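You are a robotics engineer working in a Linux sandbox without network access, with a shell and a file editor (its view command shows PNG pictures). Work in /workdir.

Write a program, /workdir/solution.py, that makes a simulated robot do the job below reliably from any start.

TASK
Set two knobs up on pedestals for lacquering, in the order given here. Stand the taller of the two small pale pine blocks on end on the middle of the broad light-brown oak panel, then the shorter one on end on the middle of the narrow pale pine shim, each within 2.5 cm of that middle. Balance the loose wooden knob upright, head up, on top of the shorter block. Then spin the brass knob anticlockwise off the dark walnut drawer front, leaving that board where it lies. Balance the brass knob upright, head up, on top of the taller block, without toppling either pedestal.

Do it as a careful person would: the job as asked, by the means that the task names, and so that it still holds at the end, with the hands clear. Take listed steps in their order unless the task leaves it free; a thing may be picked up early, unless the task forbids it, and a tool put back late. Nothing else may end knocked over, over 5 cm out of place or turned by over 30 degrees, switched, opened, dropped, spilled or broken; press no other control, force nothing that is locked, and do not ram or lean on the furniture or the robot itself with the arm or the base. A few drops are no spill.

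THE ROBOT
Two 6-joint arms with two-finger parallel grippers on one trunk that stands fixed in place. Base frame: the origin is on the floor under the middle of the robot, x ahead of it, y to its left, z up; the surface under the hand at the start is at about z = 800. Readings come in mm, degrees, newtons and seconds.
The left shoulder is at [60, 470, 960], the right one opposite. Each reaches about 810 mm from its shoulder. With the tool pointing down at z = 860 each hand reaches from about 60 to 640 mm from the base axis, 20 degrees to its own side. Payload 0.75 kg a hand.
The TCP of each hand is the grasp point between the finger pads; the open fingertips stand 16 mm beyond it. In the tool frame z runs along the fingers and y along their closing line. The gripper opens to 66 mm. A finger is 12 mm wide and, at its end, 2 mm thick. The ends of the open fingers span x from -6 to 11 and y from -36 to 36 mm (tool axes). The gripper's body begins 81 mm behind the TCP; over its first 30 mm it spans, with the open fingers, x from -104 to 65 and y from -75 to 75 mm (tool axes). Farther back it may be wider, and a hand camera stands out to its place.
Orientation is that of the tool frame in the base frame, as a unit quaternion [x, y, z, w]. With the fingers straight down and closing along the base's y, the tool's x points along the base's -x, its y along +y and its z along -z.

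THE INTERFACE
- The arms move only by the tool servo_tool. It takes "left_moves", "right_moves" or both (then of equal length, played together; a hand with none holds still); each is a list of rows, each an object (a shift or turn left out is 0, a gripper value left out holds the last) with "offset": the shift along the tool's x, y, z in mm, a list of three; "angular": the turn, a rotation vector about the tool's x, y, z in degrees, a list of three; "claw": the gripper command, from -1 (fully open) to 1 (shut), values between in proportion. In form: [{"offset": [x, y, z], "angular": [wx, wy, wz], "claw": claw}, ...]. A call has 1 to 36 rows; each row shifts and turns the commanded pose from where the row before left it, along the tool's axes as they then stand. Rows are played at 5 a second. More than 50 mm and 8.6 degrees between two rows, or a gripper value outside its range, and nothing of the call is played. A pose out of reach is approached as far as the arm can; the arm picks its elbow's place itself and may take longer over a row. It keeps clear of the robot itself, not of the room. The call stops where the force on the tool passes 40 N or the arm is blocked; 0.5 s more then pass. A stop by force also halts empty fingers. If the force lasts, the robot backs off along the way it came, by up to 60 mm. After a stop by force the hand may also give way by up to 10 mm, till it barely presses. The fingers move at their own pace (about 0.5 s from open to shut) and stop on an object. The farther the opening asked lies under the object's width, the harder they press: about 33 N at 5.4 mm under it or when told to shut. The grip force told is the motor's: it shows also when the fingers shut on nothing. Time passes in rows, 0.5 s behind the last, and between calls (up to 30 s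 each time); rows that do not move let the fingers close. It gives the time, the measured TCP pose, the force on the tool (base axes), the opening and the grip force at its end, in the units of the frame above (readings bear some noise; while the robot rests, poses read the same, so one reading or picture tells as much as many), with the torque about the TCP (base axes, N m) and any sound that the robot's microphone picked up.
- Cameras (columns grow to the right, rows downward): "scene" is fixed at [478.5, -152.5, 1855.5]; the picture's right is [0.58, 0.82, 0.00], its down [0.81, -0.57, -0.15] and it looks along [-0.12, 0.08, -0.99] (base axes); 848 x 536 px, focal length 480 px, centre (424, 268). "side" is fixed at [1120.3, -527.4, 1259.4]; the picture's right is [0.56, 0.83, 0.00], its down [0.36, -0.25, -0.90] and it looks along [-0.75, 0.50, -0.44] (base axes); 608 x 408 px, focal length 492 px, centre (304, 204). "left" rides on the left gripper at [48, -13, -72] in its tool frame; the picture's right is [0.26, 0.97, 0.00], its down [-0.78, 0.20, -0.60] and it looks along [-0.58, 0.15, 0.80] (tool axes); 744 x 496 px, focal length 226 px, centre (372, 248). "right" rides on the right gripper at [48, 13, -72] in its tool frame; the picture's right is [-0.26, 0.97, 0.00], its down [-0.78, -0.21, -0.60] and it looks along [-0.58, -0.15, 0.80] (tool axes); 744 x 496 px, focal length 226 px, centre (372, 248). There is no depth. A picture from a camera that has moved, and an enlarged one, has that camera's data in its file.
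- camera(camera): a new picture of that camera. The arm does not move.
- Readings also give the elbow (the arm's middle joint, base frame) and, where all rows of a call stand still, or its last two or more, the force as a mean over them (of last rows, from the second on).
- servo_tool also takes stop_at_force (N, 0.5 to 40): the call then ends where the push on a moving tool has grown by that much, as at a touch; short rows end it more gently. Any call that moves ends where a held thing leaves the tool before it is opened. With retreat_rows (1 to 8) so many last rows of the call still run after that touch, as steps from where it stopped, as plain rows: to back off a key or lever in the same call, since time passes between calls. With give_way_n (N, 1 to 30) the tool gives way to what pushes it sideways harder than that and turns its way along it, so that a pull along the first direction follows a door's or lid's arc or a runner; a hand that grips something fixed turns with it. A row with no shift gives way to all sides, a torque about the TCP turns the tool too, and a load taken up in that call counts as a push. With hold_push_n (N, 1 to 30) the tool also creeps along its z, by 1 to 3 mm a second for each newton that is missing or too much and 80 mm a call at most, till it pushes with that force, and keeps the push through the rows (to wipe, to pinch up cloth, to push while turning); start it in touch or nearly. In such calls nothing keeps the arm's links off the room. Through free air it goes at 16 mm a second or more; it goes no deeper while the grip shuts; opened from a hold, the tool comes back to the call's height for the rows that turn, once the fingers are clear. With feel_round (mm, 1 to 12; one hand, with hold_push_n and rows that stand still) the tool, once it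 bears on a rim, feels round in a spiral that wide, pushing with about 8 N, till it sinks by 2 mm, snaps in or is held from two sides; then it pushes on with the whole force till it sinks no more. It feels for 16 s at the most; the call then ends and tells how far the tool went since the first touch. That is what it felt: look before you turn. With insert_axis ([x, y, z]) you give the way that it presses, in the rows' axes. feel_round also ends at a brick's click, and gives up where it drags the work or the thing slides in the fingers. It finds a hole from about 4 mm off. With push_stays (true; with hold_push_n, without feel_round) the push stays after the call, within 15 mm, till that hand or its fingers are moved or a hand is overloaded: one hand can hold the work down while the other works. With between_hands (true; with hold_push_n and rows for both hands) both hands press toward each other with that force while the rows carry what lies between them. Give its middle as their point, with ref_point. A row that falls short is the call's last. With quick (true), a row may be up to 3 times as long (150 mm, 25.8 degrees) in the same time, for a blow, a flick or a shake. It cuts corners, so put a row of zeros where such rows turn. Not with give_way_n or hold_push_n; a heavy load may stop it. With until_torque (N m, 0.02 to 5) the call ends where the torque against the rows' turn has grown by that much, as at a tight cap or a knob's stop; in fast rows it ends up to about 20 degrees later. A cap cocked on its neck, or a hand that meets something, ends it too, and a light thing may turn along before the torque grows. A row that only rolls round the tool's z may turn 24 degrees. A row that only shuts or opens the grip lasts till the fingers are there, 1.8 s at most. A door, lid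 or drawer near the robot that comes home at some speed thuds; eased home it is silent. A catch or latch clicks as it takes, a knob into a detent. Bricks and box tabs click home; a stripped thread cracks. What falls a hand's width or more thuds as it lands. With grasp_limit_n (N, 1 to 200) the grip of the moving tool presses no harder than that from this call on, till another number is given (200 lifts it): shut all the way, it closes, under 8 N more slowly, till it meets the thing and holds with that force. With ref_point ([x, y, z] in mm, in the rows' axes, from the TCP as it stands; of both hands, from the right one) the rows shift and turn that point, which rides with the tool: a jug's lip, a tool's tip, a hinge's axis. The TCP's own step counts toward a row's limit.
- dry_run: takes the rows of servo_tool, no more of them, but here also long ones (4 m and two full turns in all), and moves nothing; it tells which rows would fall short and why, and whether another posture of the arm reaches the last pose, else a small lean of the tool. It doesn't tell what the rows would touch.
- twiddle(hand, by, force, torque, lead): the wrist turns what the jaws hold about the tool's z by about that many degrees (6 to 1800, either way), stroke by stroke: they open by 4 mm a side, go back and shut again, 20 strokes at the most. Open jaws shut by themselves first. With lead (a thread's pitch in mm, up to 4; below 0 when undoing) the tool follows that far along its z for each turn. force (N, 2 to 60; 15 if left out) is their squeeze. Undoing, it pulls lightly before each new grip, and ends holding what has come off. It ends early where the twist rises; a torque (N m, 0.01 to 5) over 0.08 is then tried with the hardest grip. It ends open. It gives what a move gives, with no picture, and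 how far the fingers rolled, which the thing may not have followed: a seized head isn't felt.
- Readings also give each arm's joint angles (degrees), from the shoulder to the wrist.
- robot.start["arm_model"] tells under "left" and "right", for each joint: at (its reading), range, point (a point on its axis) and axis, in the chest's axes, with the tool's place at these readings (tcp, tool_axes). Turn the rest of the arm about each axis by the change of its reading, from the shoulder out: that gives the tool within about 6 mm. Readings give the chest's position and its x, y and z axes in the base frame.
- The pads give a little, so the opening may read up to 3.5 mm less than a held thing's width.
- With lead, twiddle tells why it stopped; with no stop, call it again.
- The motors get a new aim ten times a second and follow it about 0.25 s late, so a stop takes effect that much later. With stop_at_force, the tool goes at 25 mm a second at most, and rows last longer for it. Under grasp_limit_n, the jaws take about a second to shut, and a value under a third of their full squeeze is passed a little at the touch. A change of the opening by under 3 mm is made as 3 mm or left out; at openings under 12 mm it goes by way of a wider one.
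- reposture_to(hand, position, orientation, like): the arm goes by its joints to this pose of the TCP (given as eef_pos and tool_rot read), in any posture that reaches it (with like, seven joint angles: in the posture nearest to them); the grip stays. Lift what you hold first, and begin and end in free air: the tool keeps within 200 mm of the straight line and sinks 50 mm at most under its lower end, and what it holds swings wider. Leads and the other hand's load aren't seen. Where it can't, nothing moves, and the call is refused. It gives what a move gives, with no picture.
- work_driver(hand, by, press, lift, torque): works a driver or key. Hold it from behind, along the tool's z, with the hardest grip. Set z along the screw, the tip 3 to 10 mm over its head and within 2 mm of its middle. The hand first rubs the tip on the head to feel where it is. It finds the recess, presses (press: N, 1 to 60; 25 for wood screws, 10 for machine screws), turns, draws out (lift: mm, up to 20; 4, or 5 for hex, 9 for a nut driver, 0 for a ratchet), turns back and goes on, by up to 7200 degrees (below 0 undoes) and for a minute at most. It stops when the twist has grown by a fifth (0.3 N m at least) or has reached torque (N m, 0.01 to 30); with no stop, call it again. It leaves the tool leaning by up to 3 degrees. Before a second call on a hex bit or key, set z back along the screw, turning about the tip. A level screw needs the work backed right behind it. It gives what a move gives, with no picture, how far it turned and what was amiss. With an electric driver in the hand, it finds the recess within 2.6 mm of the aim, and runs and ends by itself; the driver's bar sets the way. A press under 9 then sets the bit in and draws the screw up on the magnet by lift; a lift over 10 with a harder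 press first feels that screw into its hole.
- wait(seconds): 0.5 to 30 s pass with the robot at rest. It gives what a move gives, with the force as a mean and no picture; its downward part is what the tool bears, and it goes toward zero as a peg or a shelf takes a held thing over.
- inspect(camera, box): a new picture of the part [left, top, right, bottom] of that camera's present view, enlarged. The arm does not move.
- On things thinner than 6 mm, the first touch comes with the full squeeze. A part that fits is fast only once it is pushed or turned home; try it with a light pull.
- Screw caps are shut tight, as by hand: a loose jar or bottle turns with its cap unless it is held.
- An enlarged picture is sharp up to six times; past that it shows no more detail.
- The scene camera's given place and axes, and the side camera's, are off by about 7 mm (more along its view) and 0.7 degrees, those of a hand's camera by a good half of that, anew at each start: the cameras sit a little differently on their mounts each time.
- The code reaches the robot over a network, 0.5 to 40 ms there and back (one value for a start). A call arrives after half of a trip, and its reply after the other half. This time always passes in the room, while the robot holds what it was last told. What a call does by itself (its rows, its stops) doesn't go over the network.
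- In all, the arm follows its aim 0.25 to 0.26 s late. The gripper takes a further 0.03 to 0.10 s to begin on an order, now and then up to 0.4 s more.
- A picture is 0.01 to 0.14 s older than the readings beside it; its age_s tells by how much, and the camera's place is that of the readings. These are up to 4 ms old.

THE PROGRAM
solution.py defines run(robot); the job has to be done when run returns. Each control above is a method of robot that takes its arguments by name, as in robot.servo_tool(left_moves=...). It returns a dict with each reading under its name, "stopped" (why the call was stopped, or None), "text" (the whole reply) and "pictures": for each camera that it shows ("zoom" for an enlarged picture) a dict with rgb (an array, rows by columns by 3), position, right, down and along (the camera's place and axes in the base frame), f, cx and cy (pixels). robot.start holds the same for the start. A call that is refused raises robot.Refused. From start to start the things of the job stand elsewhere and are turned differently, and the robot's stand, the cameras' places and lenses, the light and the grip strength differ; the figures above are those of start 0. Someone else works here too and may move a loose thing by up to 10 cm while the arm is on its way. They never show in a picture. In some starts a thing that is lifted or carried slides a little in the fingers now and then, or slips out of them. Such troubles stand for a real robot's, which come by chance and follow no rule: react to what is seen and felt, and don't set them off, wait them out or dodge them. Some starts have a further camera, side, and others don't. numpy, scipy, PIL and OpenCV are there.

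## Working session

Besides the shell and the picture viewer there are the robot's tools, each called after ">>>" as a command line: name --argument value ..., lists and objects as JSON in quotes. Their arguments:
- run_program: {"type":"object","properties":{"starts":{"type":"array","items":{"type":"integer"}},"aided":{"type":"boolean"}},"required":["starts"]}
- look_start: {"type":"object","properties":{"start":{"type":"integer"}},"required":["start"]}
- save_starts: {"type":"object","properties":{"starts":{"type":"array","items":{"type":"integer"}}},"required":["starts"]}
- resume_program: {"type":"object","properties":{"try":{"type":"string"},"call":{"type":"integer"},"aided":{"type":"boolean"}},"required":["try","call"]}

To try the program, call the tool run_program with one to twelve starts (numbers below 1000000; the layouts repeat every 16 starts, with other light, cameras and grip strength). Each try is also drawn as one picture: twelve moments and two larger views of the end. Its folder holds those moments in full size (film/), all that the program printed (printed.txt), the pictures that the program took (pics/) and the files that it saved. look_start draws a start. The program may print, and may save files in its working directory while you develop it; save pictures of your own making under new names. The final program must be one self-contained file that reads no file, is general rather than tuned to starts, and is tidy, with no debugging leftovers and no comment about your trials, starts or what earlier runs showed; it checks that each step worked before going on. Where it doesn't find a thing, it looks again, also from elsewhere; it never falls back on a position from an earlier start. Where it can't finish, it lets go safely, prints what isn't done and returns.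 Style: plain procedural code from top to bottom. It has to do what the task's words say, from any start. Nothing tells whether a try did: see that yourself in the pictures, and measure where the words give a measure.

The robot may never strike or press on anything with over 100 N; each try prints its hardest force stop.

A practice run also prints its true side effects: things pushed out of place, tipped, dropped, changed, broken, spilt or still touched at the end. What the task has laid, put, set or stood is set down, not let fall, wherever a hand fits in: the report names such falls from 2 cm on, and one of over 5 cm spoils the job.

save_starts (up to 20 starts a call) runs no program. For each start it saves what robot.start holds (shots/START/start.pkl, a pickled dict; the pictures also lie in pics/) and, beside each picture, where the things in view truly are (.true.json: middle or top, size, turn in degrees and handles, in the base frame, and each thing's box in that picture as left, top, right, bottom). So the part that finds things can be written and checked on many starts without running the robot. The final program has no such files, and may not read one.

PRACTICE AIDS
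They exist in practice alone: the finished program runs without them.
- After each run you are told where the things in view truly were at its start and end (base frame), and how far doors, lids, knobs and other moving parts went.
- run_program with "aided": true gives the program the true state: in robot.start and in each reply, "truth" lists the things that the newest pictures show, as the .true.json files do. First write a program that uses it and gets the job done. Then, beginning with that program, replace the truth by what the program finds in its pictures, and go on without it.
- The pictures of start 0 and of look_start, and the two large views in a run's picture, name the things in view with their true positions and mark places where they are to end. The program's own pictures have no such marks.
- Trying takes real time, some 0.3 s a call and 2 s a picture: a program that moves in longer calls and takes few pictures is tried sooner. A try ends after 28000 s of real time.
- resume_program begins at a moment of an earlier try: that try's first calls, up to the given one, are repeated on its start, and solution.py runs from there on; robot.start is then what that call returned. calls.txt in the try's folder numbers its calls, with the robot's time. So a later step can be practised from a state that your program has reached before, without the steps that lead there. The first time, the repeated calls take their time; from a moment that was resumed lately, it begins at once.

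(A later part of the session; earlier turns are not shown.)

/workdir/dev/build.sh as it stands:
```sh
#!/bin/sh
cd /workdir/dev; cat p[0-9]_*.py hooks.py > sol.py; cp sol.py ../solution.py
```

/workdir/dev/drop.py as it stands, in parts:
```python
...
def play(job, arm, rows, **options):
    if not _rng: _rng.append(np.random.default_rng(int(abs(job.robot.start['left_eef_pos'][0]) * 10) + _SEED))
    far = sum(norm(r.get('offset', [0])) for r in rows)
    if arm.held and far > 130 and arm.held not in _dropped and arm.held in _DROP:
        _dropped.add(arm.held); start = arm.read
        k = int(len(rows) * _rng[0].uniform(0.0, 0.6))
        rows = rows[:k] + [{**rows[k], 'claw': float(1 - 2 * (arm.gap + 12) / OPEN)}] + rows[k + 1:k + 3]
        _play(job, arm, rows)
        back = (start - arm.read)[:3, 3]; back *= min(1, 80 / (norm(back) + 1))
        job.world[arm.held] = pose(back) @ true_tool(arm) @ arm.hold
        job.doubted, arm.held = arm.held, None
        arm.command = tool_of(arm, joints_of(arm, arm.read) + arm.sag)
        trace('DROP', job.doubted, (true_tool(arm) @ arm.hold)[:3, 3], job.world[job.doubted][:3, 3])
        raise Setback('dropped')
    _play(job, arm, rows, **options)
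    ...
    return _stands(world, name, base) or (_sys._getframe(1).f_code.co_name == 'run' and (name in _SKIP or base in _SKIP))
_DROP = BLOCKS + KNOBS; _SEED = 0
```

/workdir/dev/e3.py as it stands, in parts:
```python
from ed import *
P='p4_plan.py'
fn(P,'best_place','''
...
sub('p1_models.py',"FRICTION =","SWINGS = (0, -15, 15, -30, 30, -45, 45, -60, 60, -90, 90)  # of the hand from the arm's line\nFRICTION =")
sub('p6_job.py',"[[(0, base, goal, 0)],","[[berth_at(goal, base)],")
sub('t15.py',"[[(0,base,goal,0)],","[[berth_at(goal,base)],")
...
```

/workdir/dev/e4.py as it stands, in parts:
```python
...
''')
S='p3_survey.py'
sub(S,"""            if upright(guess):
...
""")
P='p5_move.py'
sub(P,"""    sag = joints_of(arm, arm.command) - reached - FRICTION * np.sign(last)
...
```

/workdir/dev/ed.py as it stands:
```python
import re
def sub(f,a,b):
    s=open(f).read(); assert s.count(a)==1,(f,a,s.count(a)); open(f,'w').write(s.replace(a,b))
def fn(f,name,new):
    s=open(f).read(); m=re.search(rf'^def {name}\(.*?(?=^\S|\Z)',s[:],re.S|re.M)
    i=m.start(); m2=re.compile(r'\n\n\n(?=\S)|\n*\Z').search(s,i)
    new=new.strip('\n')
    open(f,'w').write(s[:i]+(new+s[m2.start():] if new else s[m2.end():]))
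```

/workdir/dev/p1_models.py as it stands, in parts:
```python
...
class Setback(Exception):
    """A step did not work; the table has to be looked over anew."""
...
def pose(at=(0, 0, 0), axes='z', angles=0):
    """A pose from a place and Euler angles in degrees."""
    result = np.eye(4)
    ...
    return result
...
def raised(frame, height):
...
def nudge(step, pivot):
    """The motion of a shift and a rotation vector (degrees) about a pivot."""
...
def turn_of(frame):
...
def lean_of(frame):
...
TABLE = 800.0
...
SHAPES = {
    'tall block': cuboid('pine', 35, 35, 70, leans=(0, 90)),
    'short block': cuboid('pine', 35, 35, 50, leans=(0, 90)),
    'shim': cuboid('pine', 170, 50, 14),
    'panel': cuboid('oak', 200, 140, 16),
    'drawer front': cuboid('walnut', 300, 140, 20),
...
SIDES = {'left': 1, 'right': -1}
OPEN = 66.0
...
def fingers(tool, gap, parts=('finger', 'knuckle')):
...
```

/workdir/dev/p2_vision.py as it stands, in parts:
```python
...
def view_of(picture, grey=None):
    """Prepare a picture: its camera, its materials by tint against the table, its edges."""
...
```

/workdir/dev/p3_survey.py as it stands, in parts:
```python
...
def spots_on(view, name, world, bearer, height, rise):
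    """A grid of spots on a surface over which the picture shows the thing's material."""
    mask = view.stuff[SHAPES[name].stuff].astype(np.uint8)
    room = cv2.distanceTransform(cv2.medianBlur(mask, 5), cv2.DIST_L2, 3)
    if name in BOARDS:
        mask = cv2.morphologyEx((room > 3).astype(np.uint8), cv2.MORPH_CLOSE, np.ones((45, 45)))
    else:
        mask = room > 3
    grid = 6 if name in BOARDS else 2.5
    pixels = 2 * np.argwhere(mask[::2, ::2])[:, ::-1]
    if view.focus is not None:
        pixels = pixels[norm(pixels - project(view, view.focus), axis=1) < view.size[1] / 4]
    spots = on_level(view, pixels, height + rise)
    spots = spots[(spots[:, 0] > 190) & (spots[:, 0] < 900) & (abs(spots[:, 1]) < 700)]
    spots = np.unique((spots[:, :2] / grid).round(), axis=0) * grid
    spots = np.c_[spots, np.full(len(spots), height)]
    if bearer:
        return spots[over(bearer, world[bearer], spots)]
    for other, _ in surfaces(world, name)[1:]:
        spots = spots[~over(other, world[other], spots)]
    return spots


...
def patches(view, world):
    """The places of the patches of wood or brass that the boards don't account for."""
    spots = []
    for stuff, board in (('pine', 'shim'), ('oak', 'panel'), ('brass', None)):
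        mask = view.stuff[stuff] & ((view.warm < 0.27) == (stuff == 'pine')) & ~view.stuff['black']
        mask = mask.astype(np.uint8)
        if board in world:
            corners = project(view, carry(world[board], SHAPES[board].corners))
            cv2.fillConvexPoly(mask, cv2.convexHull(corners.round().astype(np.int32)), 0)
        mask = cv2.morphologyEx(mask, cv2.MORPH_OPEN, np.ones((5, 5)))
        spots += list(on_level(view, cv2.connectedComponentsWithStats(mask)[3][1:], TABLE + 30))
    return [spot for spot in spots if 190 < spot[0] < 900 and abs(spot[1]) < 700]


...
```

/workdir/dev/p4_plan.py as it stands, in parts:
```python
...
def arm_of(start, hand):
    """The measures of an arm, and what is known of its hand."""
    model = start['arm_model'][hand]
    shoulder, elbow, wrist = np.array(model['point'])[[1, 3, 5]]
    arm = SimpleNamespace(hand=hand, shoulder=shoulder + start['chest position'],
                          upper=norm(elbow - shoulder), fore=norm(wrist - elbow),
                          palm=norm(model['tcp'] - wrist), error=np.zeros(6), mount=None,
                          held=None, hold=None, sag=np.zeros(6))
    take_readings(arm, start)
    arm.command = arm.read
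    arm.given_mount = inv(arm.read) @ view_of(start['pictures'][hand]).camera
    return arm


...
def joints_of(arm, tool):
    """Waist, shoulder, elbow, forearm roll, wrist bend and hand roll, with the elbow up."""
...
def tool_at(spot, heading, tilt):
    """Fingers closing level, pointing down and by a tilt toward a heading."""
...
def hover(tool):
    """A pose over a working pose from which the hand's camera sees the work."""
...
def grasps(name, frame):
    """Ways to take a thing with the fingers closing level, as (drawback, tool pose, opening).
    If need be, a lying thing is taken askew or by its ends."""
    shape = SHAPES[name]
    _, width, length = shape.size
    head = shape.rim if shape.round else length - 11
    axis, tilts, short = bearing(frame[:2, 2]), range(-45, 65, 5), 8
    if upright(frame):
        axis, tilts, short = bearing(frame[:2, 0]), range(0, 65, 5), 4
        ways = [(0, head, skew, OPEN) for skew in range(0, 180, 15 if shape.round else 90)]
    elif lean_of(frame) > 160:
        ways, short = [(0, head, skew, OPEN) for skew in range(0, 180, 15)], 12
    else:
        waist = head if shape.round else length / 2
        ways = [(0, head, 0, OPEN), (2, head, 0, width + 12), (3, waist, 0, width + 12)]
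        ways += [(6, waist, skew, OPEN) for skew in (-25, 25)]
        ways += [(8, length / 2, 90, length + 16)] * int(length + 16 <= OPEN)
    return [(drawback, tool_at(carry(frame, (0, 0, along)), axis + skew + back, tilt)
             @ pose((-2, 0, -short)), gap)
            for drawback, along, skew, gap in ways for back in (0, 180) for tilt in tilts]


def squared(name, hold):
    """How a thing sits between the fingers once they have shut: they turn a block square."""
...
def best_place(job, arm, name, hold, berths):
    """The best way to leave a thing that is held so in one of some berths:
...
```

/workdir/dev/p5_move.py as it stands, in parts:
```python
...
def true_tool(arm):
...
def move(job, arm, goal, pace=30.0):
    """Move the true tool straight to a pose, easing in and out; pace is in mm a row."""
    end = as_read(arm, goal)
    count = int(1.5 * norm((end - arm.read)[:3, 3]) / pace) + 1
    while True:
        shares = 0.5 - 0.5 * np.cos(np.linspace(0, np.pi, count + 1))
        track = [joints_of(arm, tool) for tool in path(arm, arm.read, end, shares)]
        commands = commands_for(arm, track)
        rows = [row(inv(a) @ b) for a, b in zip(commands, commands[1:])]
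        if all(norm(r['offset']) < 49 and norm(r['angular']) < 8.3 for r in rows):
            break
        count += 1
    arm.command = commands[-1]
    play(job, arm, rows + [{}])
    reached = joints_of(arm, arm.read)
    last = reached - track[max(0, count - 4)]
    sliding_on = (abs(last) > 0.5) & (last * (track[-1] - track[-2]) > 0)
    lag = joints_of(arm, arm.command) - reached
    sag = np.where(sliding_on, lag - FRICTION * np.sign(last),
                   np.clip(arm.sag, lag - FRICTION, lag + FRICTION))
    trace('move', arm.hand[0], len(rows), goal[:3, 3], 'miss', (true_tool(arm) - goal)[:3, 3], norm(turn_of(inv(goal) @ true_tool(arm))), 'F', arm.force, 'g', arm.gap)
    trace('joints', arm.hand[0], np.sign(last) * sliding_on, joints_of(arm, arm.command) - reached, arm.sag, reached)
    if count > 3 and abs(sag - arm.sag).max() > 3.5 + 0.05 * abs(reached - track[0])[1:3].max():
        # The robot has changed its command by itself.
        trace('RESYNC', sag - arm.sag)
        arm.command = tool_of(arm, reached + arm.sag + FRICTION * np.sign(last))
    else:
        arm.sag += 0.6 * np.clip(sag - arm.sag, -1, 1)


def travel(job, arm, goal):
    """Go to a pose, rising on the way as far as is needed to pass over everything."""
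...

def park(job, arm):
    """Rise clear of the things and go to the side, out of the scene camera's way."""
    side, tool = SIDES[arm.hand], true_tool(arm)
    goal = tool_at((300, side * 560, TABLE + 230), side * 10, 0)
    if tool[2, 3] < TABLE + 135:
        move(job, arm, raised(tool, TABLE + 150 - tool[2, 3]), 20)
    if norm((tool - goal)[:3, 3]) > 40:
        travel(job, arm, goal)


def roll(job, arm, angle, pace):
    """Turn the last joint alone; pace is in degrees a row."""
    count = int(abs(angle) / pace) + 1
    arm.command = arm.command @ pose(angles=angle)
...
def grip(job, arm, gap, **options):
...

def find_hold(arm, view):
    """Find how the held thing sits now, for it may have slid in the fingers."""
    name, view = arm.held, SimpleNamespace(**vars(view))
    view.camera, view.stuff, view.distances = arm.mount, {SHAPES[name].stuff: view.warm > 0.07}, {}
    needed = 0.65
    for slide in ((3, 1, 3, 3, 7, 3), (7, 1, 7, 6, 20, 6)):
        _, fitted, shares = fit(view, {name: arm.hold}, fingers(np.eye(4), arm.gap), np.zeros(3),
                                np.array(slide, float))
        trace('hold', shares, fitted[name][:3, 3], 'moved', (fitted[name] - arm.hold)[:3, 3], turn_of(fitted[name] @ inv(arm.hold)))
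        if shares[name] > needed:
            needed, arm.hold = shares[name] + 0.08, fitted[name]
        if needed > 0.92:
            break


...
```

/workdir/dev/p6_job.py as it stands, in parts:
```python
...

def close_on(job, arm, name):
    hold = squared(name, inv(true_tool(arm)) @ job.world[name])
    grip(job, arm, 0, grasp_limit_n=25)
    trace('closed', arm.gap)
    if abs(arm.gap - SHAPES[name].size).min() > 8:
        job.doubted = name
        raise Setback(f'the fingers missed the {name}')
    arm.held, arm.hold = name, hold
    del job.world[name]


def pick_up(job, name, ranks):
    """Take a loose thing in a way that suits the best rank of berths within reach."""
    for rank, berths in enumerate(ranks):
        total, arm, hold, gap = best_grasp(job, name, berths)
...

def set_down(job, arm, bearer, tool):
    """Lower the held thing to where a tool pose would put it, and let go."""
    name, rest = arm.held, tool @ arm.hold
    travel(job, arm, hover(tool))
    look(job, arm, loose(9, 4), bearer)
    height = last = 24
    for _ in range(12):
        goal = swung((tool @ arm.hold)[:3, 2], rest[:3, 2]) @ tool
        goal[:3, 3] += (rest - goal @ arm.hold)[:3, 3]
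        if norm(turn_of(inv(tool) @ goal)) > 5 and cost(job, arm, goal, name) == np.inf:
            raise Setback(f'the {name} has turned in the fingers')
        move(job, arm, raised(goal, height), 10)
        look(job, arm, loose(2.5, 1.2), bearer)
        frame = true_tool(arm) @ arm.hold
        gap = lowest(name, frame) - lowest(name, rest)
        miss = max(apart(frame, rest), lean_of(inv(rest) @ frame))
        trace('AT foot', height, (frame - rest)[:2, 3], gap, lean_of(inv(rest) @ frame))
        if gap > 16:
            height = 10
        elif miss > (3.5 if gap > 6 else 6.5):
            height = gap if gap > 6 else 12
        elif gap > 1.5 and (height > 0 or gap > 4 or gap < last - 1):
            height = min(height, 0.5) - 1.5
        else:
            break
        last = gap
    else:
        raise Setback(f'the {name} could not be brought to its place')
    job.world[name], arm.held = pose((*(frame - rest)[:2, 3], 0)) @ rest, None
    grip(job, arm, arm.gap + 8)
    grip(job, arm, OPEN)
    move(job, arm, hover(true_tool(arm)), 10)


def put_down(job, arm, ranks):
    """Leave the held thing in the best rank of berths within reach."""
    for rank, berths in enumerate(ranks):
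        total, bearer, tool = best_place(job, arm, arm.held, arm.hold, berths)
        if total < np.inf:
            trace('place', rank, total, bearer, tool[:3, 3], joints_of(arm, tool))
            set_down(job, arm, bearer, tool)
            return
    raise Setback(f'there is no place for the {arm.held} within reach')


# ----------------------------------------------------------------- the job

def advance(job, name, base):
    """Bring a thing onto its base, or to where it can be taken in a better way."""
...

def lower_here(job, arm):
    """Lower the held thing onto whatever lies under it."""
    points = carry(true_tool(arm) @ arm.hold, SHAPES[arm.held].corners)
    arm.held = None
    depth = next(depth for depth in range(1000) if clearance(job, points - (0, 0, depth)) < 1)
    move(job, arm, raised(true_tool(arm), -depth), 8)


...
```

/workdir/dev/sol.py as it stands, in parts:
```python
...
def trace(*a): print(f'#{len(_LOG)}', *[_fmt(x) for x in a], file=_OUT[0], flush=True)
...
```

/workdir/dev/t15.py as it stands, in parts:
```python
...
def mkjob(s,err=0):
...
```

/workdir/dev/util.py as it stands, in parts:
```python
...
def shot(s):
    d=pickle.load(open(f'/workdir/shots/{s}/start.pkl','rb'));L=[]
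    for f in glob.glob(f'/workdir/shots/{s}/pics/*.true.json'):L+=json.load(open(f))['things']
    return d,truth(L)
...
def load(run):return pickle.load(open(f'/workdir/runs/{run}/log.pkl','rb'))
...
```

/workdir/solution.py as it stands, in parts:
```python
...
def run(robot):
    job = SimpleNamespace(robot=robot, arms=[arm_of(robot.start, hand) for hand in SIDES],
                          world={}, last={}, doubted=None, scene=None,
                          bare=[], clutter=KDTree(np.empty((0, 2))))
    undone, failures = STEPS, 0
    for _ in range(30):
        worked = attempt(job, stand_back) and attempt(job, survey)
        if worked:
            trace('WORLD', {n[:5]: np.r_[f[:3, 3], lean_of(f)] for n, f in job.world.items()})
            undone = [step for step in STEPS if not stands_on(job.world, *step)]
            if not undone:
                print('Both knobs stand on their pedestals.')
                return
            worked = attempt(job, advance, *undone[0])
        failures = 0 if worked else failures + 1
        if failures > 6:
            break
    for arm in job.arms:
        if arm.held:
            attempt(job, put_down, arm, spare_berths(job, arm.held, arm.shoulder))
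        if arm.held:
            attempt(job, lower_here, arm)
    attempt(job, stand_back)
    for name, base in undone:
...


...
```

View /workdir/my/dbg.png

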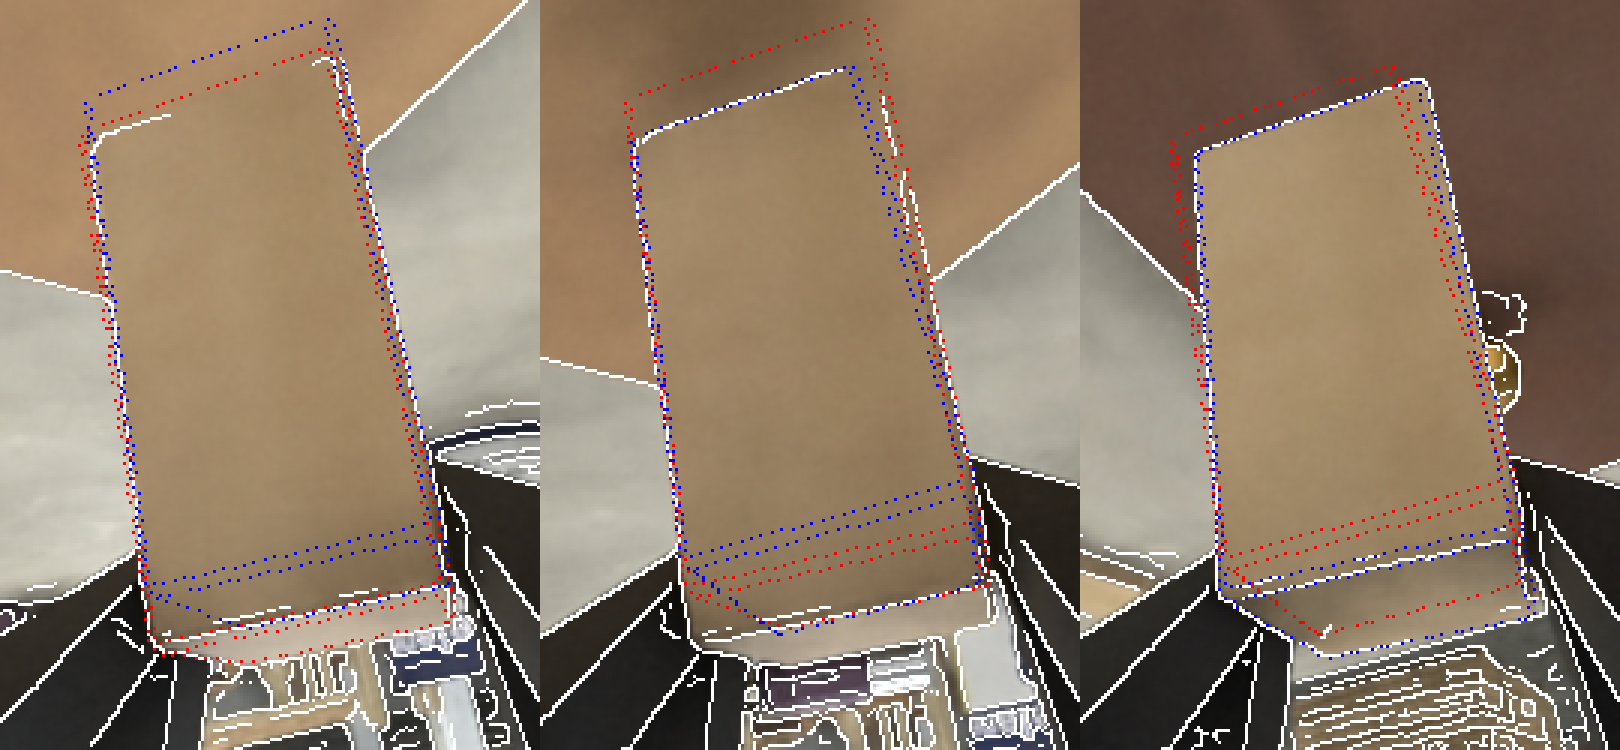

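```bash
cd /workdir/dev; cat > t26.py <<'E'
from util import *
from types import SimpleNamespace as NS
import collections
D=pickle.load(open(sys.argv[1],'rb'));rng=np.random.default_rng(0)
T=(3,1,3,3,7,3);W=(7,1,7,6,20,6)
def variant(v,name,h,F,stages,thr,margin=0.08,good=0.84):
    w=NS(**vars(v));w.stuff={SHAPES[name].stuff:v.warm>thr};w.distances=v.cache.setdefault(thr,{});need=0.65;out=h
    for f,sl in stages:
        _,fi,sh=f(w,{name:h},F,np.zeros(3),np.array(sl,float))
        if sh[name]>need:need,out=sh[name]+margin,fi[name]
        if need>good+margin:break
    return out
V={'old':(((fit,T),(fit,W)),0.07),'r.07':(((refine,T),(fit,T),(fit,W)),0.07),'r.02':(((refine,T),(fit,T),(fit,W)),0.02,0.06,0.88),'r-1':(((refine,T),(fit,T),(fit,W)),-1,0.06,0.9)}
bad=collections.defaultdict(list);n=0
for k,d in enumerate(D):
    name=d['name'];special=d['run']=='012_start31' and d['i'] in(24,26)
    if not special and (k%2 or norm((d['h1']-d['h0'])[:3,3])>1):continue
    v=view_of(d['pic'],d['grey']);v.camera=d['mount'];v.cache={};F=fingers(np.eye(4),d['gap'])
    H=d['h1']
    if special:H=variant(v,name,D[0]['h0'],F,((refine,T),),-1)
    n+=1
    for kind,st in (('still',rng.normal(size=6)*(1,1,1,1.5,1.5,1.5)),('slide',rng.uniform(-1,1,6)*(6,1,6,3,20,3))):
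        h=nudge(st,np.zeros(3))@H
        for vn,a in V.items():
            o=variant(v,name,h,F,*a);e=norm((o-H)[:3,3]);l=lean_of(inv(H)@o)
            if e>2.5 or l>6:bad[kind,vn].append(f"{name[:2]}{k}:{e:.0f}/{l:.0f}")
print(n)
for k in sorted(bad):print(k,len(bad[k]),' '.join(bad[k]))
E
export OMP_NUM_THREADS=1 OPENBLAS_NUM_THREADS=1; time (python t26.py ha.pkl > a.txt & python t26.py hb.pkl > b.txt; wait); cat a.txt b.txt
```

```text
56
('slide', 'old') 3 br28:4/5 br32:3/12 br52:3/5
('slide', 'r-1') 2 br28:4/5 br72:8/19
('slide', 'r.02') 3 br28:4/5 br32:4/12 br72:8/18
('slide', 'r.07') 5 sh12:3/5 br28:4/5 br32:3/12 br48:3/15 br72:8/18
('still', 'old') 1 ta0:6/0
56
('slide', 'old') 4 br64:10/22 sh74:3/8 wo80:14/28 br108:7/13
('slide', 'r-1') 5 br44:5/17 br64:10/22 wo80:14/22 br108:7/13 br130:4/7
('slide', 'r.02') 5 br44:5/17 br64:10/22 wo80:7/20 br108:7/13 br130:4/7
('slide', 'r.07') 6 br44:5/17 br64:10/22 sh74:3/8 wo80:14/28 br108:7/13 br130:4/7
real	0m26.608s
user	0m49.899s
sys	0m0.741s
```

```bash
cd /workdir/dev; sed -i "s/^V=.*/S3=((refine,T),(fit,T),(fit,W));V={'a':(S3,-1,0.04,1),'b':(S3,0.02,0.04,1),'c':(((refine,T),(fit,(4,1,4,4,15,4))),-1,0.04,1),'d':(((refine,T),(fit,(4,1,4,4,15,4))),0.02,0.04,1)}/" t26.py; export OMP_NUM_THREADS=1 OPENBLAS_NUM_THREADS=1; sed -i 's/(k%2 or norm/(norm/' t26.py; time (python t26.py ha.pkl > a.txt & python t26.py hb.pkl > b.txt; wait); cat a.txt b.txt
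```

```text
114
('slide', 'a') 10 wo15:10/18 br50:3/5 br56:6/20 sh63:3/4 br71:3/5 br73:9/18 br75:5/9 br94:3/5 br113:7/16 br114:10/22
('slide', 'b') 10 sh12:3/7 br50:3/5 br56:7/20 sh63:4/6 br71:3/5 br73:9/18 br75:5/9 br94:3/5 br113:7/16 br114:10/22
('slide', 'c') 7 br50:3/5 br56:8/23 br71:3/5 br73:10/23 br75:5/9 br94:3/5 br114:5/11
('slide', 'd') 8 sh12:3/7 br50:3/5 br56:9/25 br71:3/5 br73:10/23 br75:5/9 br94:3/5 br114:5/11
110
('slide', 'a') 2 br64:3/6 br107:10/23
('slide', 'b') 3 br38:3/4 br64:3/6 br107:10/23
('slide', 'c') 4 br22:2/9 br38:8/18 br39:3/4 br107:7/18
('slide', 'd') 4 br22:2/9 br38:8/18 br39:3/4 br107:7/18
real	1m12.262s
user	2m18.542s
sys	0m1.380s
```

```bash
cd /workdir/dev; cat > e5.py <<'E'
from ed import *
P='p5_move.py'
fn(P,'find_hold','''
def find_hold(arm, view):
    """Find how the held thing sits now, for it may have slid in the fingers.
    Its tint is no guide so near, where its faces shine."""
    name, hold, needed = arm.held, arm.hold, 0.65
    view = SimpleNamespace(**vars(view) | {'camera': arm.mount, 'distances': {}})
    view.stuff = {SHAPES[name].stuff: np.ones(view.warm.shape, bool)}
    for method, slide in ((refine, (3, 1, 3, 3, 7, 3)), (fit, (4, 1, 4, 4, 15, 4))):
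        _, fitted, shares = method(view, {name: hold}, fingers(np.eye(4), arm.gap), np.zeros(3),
                                   np.array(slide, float))
        trace('hold', shares, fitted[name][:3, 3], 'moved', (fitted[name] - hold)[:3, 3], turn_of(fitted[name] @ inv(hold)))
        if shares[name] > needed:
            needed, arm.hold = shares[name] + 0.05, fitted[name]
''')
sub(P,"""    count = int(1.5 * norm((end - arm.read)[:3, 3]) / pace) + 1
    while True:
""","""    for count in range(int(1.5 * norm((end - arm.read)[:3, 3]) / pace) + 1, 500):
""")
sub(P,"""            break
        count += 1
""","""            break
""")
fn(P,'park','''
def park(job, arm):
    """Rise clear of the things and go to the side, out of the scene camera's way.
    A load is kept low over the table."""
    side, tool = SIDES[arm.hand], true_tool(arm)
    spot = np.array((300, side * 560, TABLE + 230))
    if arm.held and len(job.bare):
        spot = job.bare[norm(job.bare - spot - (60, 0, 0), axis=1).argmin()] + (0, 0, 140)
    if tool[2, 3] < TABLE + 125:
        move(job, arm, raised(tool, TABLE + 150 - tool[2, 3]), 20)
    if norm(tool[:3, 3] - spot) > 40:
        travel(job, arm, tool_at(spot, side * 10, 0))
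''')
sub('p3_survey.py',"(spots[:, 0] > 190)","(spots[:, 0] > 175)")
sub('p3_survey.py',"if 190 < spot[0]","if 175 < spot[0]")
sub('p4_plan.py',"""        ways = [(0, head, skew, OPEN) for skew in range(0, 180, 15 if shape.round else 90)]
""","""        ways = [(0, head, skew, OPEN) for skew in range(0, 180, 15 if shape.round else 90)]
        ways += [(15, head, skew, OPEN) for skew in (20, 70, 110, 160)]
""")
sub('p4_plan.py',"    If need be, a lying thing is taken askew or by its ends.","    If need be it is taken askew, and a lying thing by its ends.")
sub('p4_plan.py',"held=None, hold=None, sag","held=None, hold=None, origin=None, sag")
J='p6_job.py'
fn(J,'close_on','''
def close_on(job, arm, name):
    """Shut the fingers, and check by their gap that they hold the thing."""
    arm.origin = true_tool(arm), arm.error
    hold = inv(true_tool(arm)) @ job.world[name]
    grip(job, arm, 0, grasp_limit_n=25)
    trace('closed', arm.gap)
    misfit = abs(arm.gap + 1 - SHAPES[name].size).min()
    if misfit > 8:
        job.doubted = name
        raise Setback(f'the fingers missed the {name}')
    arm.held, arm.hold = name, squared(name, hold) if misfit < 3 else hold
    del job.world[name]
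''')
sub(J,'''    """Lower the held thing to where a tool pose would put it, and let go."""''',
'''    """Lower the held thing to where a tool pose would put it, and let go.
    It stays in the hand if it has turned too far in the fingers for that pose."""''')
sub(J,"""            raise Setback(f'the {name} has turned in the fingers')
""","""            trace('SETBACK turned')
            return
""")
fn(J,'put_down','''
def put_down(job, arm, ranks):
    """Leave the held thing in the best rank of berths within reach."""
    for _ in range(3):
        places = (best_place(job, arm, arm.held, arm.hold, berths) for berths in ranks)
        place = next((place for total, *place in places if total < np.inf), None)
        if place is None:
            break
        trace('place', place[0], place[1][:3, 3], 180 - lean_of(place[1]), joints_of(arm, place[1]))
        set_down(job, arm, *place)
        if not arm.held:
            return
    raise Setback(f'there is no place for the {arm.held} within reach')
''')
fn(J,'lower_here','''
def put_back(job, arm):
    """Take the held thing back to where it was picked up, and let go."""
    tool, arm.error = arm.origin
    travel(job, arm, hover(tool))
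    move(job, arm, tool, 8)
    let_go(job, arm)
''')
sub(J,"lower_here","put_back")
sub(J,"""    job.world[name], arm.held = pose((*(frame - rest)[:2, 3], 0)) @ rest, None
    grip(job, arm, arm.gap + 8)
    grip(job, arm, OPEN)
    move(job, arm, hover(true_tool(arm)), 10)
""","""    job.world[name] = pose((*(frame - rest)[:2, 3], 0)) @ rest
    let_go(job, arm)
""")
sub(J,"def set_down(",'''def let_go(job, arm):
    """Open the fingers, gently at first, and draw them back."""
    arm.held = None
    grip(job, arm, arm.gap + 8)
    grip(job, arm, OPEN)
    move(job, arm, hover(true_tool(arm)), 10)


def set_down(''')
E
python e5.py; ./build.sh; python - <<'E'
from t15 import *
for s in range(0,36):
    j=mkjob(s);b=j.bare
    print(s,len(b),b[:,0].min(),b[:,0].max(),b[:,1].min(),b[:,1].max(),'W',j.world['drawer front'][:2,3],*[b[norm(b-(360,k*560,1030),axis=1).argmin()][:2] for k in (1,-1)],end=' | ' if s%2==0 else '\n')
E
```

```text
0 130 250.0 850.0 -760.0 340.0 W [370. -20.] [450. 340.] [ 350. -560.] | 1 79 350.0 850.0 -610.0 140.0 W [ 420. -120.] [350. 140.] [ 350. -560.]
2 97 350.0 850.0 -510.0 390.0 W [420. -20.] [350. 340.] [ 350. -510.] | 3 162 250.0 850.0 -760.0 440.0 W [370.  30.] [350. 440.] [ 350. -510.]
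4 115 250.0 750.0 -760.0 390.0 W [370. -20.] [350. 390.] [ 350. -560.] | 5 173 250.0 850.0 -760.0 340.0 W [370. -70.] [350. 340.] [ 350. -560.]
6 130 250.0 850.0 -760.0 340.0 W [370. -70.] [300. 340.] [ 350. -560.] | 7 129 300.0 850.0 -760.0 340.0 W [370. -70.] [350. 340.] [ 350. -560.]
8 140 250.0 850.0 -760.0 340.0 W [370. -70.] [350. 340.] [ 350. -560.] | 9 148 250.0 850.0 -760.0 340.0 W [370. -70.] [350. 340.] [ 350. -560.]
10 185 200.0 850.0 -760.0 440.0 W [370.  30.] [450. 440.] [ 350. -510.] | 11 180 250.0 850.0 -760.0 440.0 W [370.  30.] [350. 440.] [ 350. -560.]
12 176 250.0 850.0 -760.0 390.0 W [370. -20.] [400. 390.] [ 350. -560.] | 13 124 250.0 850.0 -760.0 340.0 W [370. -70.] [350. 340.] [ 350. -560.]
14 129 250.0 850.0 -560.0 340.0 W [370. -20.] [350. 340.] [ 350. -560.] | 15 174 200.0 850.0 -760.0 440.0 W [370.  30.] [350. 440.] [ 350. -510.]
16 138 250.0 850.0 -760.0 390.0 W [370. -20.] [350. 390.] [ 350. -560.] | 17 131 300.0 850.0 -760.0 290.0 W [ 420. -120.] [450. 290.] [ 350. -560.]
18 156 300.0 850.0 -760.0 390.0 W [420. -20.] [350. 390.] [ 350. -560.] | 19 114 300.0 850.0 -710.0 440.0 W [370.  30.] [500. 440.] [ 350. -510.]
20 154 250.0 850.0 -760.0 390.0 W [370. -20.] [350. 390.] [ 350. -560.] | 21 165 300.0 850.0 -760.0 340.0 W [370. -70.] [350. 340.] [ 350. -560.]
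22 148 200.0 850.0 -760.0 340.0 W [370. -70.] [350. 340.] [ 350. -510.] | 23 155 200.0 850.0 -760.0 340.0 W [370. -70.] [350. 340.] [ 350. -610.]
24 106 300.0 850.0 -760.0 340.0 W [370. -70.] [350. 340.] [ 350. -560.] | 25 107 300.0 850.0 -760.0 340.0 W [370. -70.] [350. 340.] [ 350. -560.]
26 141 250.0 850.0 -760.0 440.0 W [370.  30.] [350. 440.] [ 350. -510.] | 27 163 300.0 850.0 -760.0 440.0 W [370.  30.] [600. 440.] [ 350. -560.]
28 101 300.0 850.0 -760.0 390.0 W [370. -20.] [350. 390.] [ 350. -560.] | 29 153 250.0 850.0 -760.0 340.0 W [370. -70.] [350. 340.] [ 350. -560.]
30 154 300.0 850.0 -760.0 390.0 W [370. -20.] [350. 390.] [ 350. -560.] | 31 163 250.0 850.0 -760.0 440.0 W [370.  30.] [350. 440.] [ 350. -510.]
32 114 300.0 850.0 -760.0 390.0 W [370. -20.] [350. 390.] [ 350. -560.] | 33 123 350.0 850.0 -760.0 290.0 W [ 420. -120.] [400. 290.] [ 350. -560.]
34 141 350.0 850.0 -760.0 390.0 W [420. -20.] [350. 390.] [ 350. -560.] | 35 189 200.0 850.0 -760.0 440.0 W [370.  30.] [350. 440.] [ 300. -560.]
```

```bash
cd /workdir/dev; python - <<'E'
from ed import *
sub('p5_move.py',"norm(job.bare - spot - (60, 0, 0), axis=1)","norm((job.bare - spot) * (2, 1, 0), axis=1)")
import pickle
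K={s:pickle.load(open(f'/workdir/shots/{s}/start.pkl','rb'))['left_eef_pos'][:2] for s in (32,33,34,35)}
open('inj.py','w').write(f'''
_K={K}
_set_down=set_down;_once=set()
def set_down(job,arm,bearer,tool):
    mode=min(_K,key=lambda s:norm(np.subtract(_K[s],job.robot.start['left_eef_pos'][:2])))
    if mode in (32,33) and (arm.held,bearer) not in _once or mode==34 and bearer=='panel' or mode==35:
        _once.add((arm.held,bearer));travel(job,arm,hover(tool));job.doubted=bearer
        raise Setback('injected')
    _set_down(job,arm,bearer,tool)
''');print(K)
E
./build.sh; cat inj.py >> ../solution.py
```

```text
{32: [334.5, 116.5], 33: [351.4, 45.2], 34: [333.4, 119.5], 35: [306.3, 178.1]}
```

>>> run_program --starts '[32,33,34,35]' --aided true

```text
start 32: the program ran to its end; ended at 243 s after 162 calls; force stops 0; side effects: none; picture: runs/013_start32/film.png
truly, at the start (base frame, mm): pine block middle [282.0, -327.0, 835.0], turned -104.0 degrees; oak panel middle [548.0, -342.0, 808.0], turned -98.0 degrees; pine block middle [363.0, 182.0, 825.0], turned 95.0 degrees; pine shim middle [683.0, 138.0, 807.0], turned 56.0 degrees; large oak knob middle [452.0, 206.0, 820.0], turned 59.0 degrees; walnut drawer front middle [370.0, -20.0, 810.0], turned -90.0 degrees; brass knob middle [370.0, -20.0, 836.0], turned -90.0 degrees; sanding sleeve middle [447.0, -500.0, 820.0], turned 10.0 degrees
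truly, at the end (base frame, mm): pine block middle [547.0, -342.0, 851.0], turned -166.0 degrees; oak panel middle [548.0, -342.0, 808.0], turned -98.0 degrees; pine block middle [682.0, 137.0, 839.0], turned 77.0 degrees; pine shim middle [683.0, 138.0, 807.0], turned 56.0 degrees; large oak knob middle [680.0, 136.0, 884.0], turned 149.0 degrees; walnut drawer front middle [370.0, -20.0, 810.0], turned -90.0 degrees; brass knob middle [547.0, -342.0, 902.0], turned -72.0 degrees; sanding sleeve middle [424.0, -628.0, 820.0], turned 35.0 degrees; sanding sleeve middle [447.0, -500.0, 820.0], turned 10.0 degrees
Setback: injected.
Setback: injected.
Setback: injected.
Setback: injected.
Both knobs stand on their pedestals.
real 491 cpu 45

start 33: the program ran to its end; ended at 306 s after 201 calls; force stops 0; side effects: none; picture: runs/013_start33/film.png
truly, at the start (base frame, mm): pine block middle [500.0, -341.0, 835.0], turned 1.0 degrees; oak panel middle [702.0, -358.0, 808.0], turned -162.0 degrees; pine block middle [435.0, 87.0, 825.0], turned -143.0 degrees; pine shim middle [567.0, -84.0, 807.0], turned 97.0 degrees; large oak knob middle [520.0, 100.0, 820.0], turned -59.0 degrees; walnut drawer front middle [420.0, -120.0, 810.0], turned -90.0 degrees; brass knob middle [420.0, -120.0, 836.0], turned -90.0 degrees
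truly, at the end (base frame, mm): pine block middle [702.0, -357.0, 851.0], turned -81.0 degrees; oak panel middle [702.0, -358.0, 808.0], turned -162.0 degrees; pine block middle [569.0, -83.0, 839.0], turned -114.0 degrees; pine shim middle [567.0, -84.0, 807.0], turned 97.0 degrees; large oak knob middle [569.0, -82.0, 884.0], turned -51.0 degrees; walnut drawer front middle [420.0, -120.0, 810.0], turned -90.0 degrees; brass knob middle [703.0, -357.0, 902.0], turned -30.0 degrees; sanding sleeve middle [497.0, -600.0, 820.0], turned 10.0 degrees; sanding sleeve middle [474.0, -728.0, 820.0], turned 35.0 degrees
Setback: injected.
Setback: injected.
Setback: injected.
Setback: injected.
Setback: injected.
Both knobs stand on their pedestals.
real 626 cpu 59

start 34: the program ran to its end; ended at 150 s after 77 calls; force stops 0; side effects: none; picture: runs/013_start34/film.png
truly, at the start (base frame, mm): pine block middle [374.0, -308.0, 835.0], turned 158.0 degrees; oak panel middle [669.0, -125.0, 808.0], turned -114.0 degrees; pine block middle [347.0, 214.0, 825.0], turned -99.0 degrees; pine shim middle [690.0, 178.0, 807.0], turned -75.0 degrees; large oak knob middle [483.0, 273.0, 820.0], turned 144.0 degrees; walnut drawer front middle [420.0, -20.0, 810.0], turned -90.0 degrees; brass knob middle [420.0, -20.0, 836.0], turned -90.0 degrees
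truly, at the end (base frame, mm): pine block middle [387.0, -88.0, 855.0], turned -87.0 degrees; oak panel middle [669.0, -125.0, 808.0], turned -114.0 degrees; pine block middle [347.0, 214.0, 825.0], turned -99.0 degrees; pine shim middle [690.0, 178.0, 807.0], turned -75.0 degrees; large oak knob middle [483.0, 273.0, 820.0], turned 144.0 degrees; walnut drawer front middle [420.0, -20.0, 810.0], turned -90.0 degrees; brass knob middle [420.0, -20.0, 836.0], turned -90.0 degrees; sanding sleeve middle [474.0, -628.0, 820.0], turned 35.0 degrees; sanding sleeve middle [497.0, -500.0, 820.0], turned 10.0 degrees
Setback: injected.
Setback: injected.
Setback: injected.
Setback: injected.
Setback: injected.
Setback: injected.
Setback: injected.
Not done: the tall block on the panel.
Not done: the short block on the shim.
Not done: the wooden knob on the short block.
Not done: the brass knob on the tall block.
real 320 cpu 22

start 35: the program ran to its end; ended at 136 s after 75 calls; force stops 0; side effects: none; picture: runs/013_start35/film.png
truly, at the start (base frame, mm): pine block middle [323.0, -272.0, 835.0], turned -61.0 degrees; oak panel middle [583.0, -174.0, 808.0], turned 63.0 degrees; pine block middle [473.0, 311.0, 825.0], turned 90.0 degrees; pine shim middle [665.0, 124.0, 807.0], turned -135.0 degrees; large oak knob middle [412.0, 278.0, 820.0], turned -15.0 degrees; walnut drawer front middle [370.0, 30.0, 810.0], turned -90.0 degrees; brass knob middle [370.0, 30.0, 836.0], turned -90.0 degrees; sanding sleeve middle [447.0, -450.0, 820.0], turned 10.0 degrees
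truly, at the end (base frame, mm): pine block middle [320.0, -268.0, 835.0], turned -61.0 degrees; oak panel middle [583.0, -174.0, 808.0], turned 63.0 degrees; pine block middle [473.0, 311.0, 825.0], turned 90.0 degrees; pine shim middle [665.0, 124.0, 807.0], turned -135.0 degrees; large oak knob middle [412.0, 278.0, 820.0], turned -15.0 degrees; walnut drawer front middle [370.0, 30.0, 810.0], turned -90.0 degrees; brass knob middle [370.0, 30.0, 836.0], turned -90.0 degrees; sanding sleeve middle [424.0, -578.0, 820.0], turned 35.0 degrees; sanding sleeve middle [447.0, -450.0, 820.0], turned 10.0 degrees
Setback: injected.
Setback: injected.
Setback: injected.
Setback: injected.
Setback: injected.
Setback: injected.
Setback: injected.
Setback: injected.
Not done: the tall block on the panel.
Not done: the short block on the shim.
Not done: the wooden knob on the short block.
Not done: the brass knob on the tall block.
real 283 cpu 20
```

```bash
cd /workdir/dev; sed -i '/arm.command = tool_of/d; s/_SEED = 0/_SEED = 7/' drop.py; ./build.sh; cat drop.py >> ../solution.py; sed -i 's/if failures > 6:/if failures > 12:/' ../solution.py
```

```text
(no output)
```

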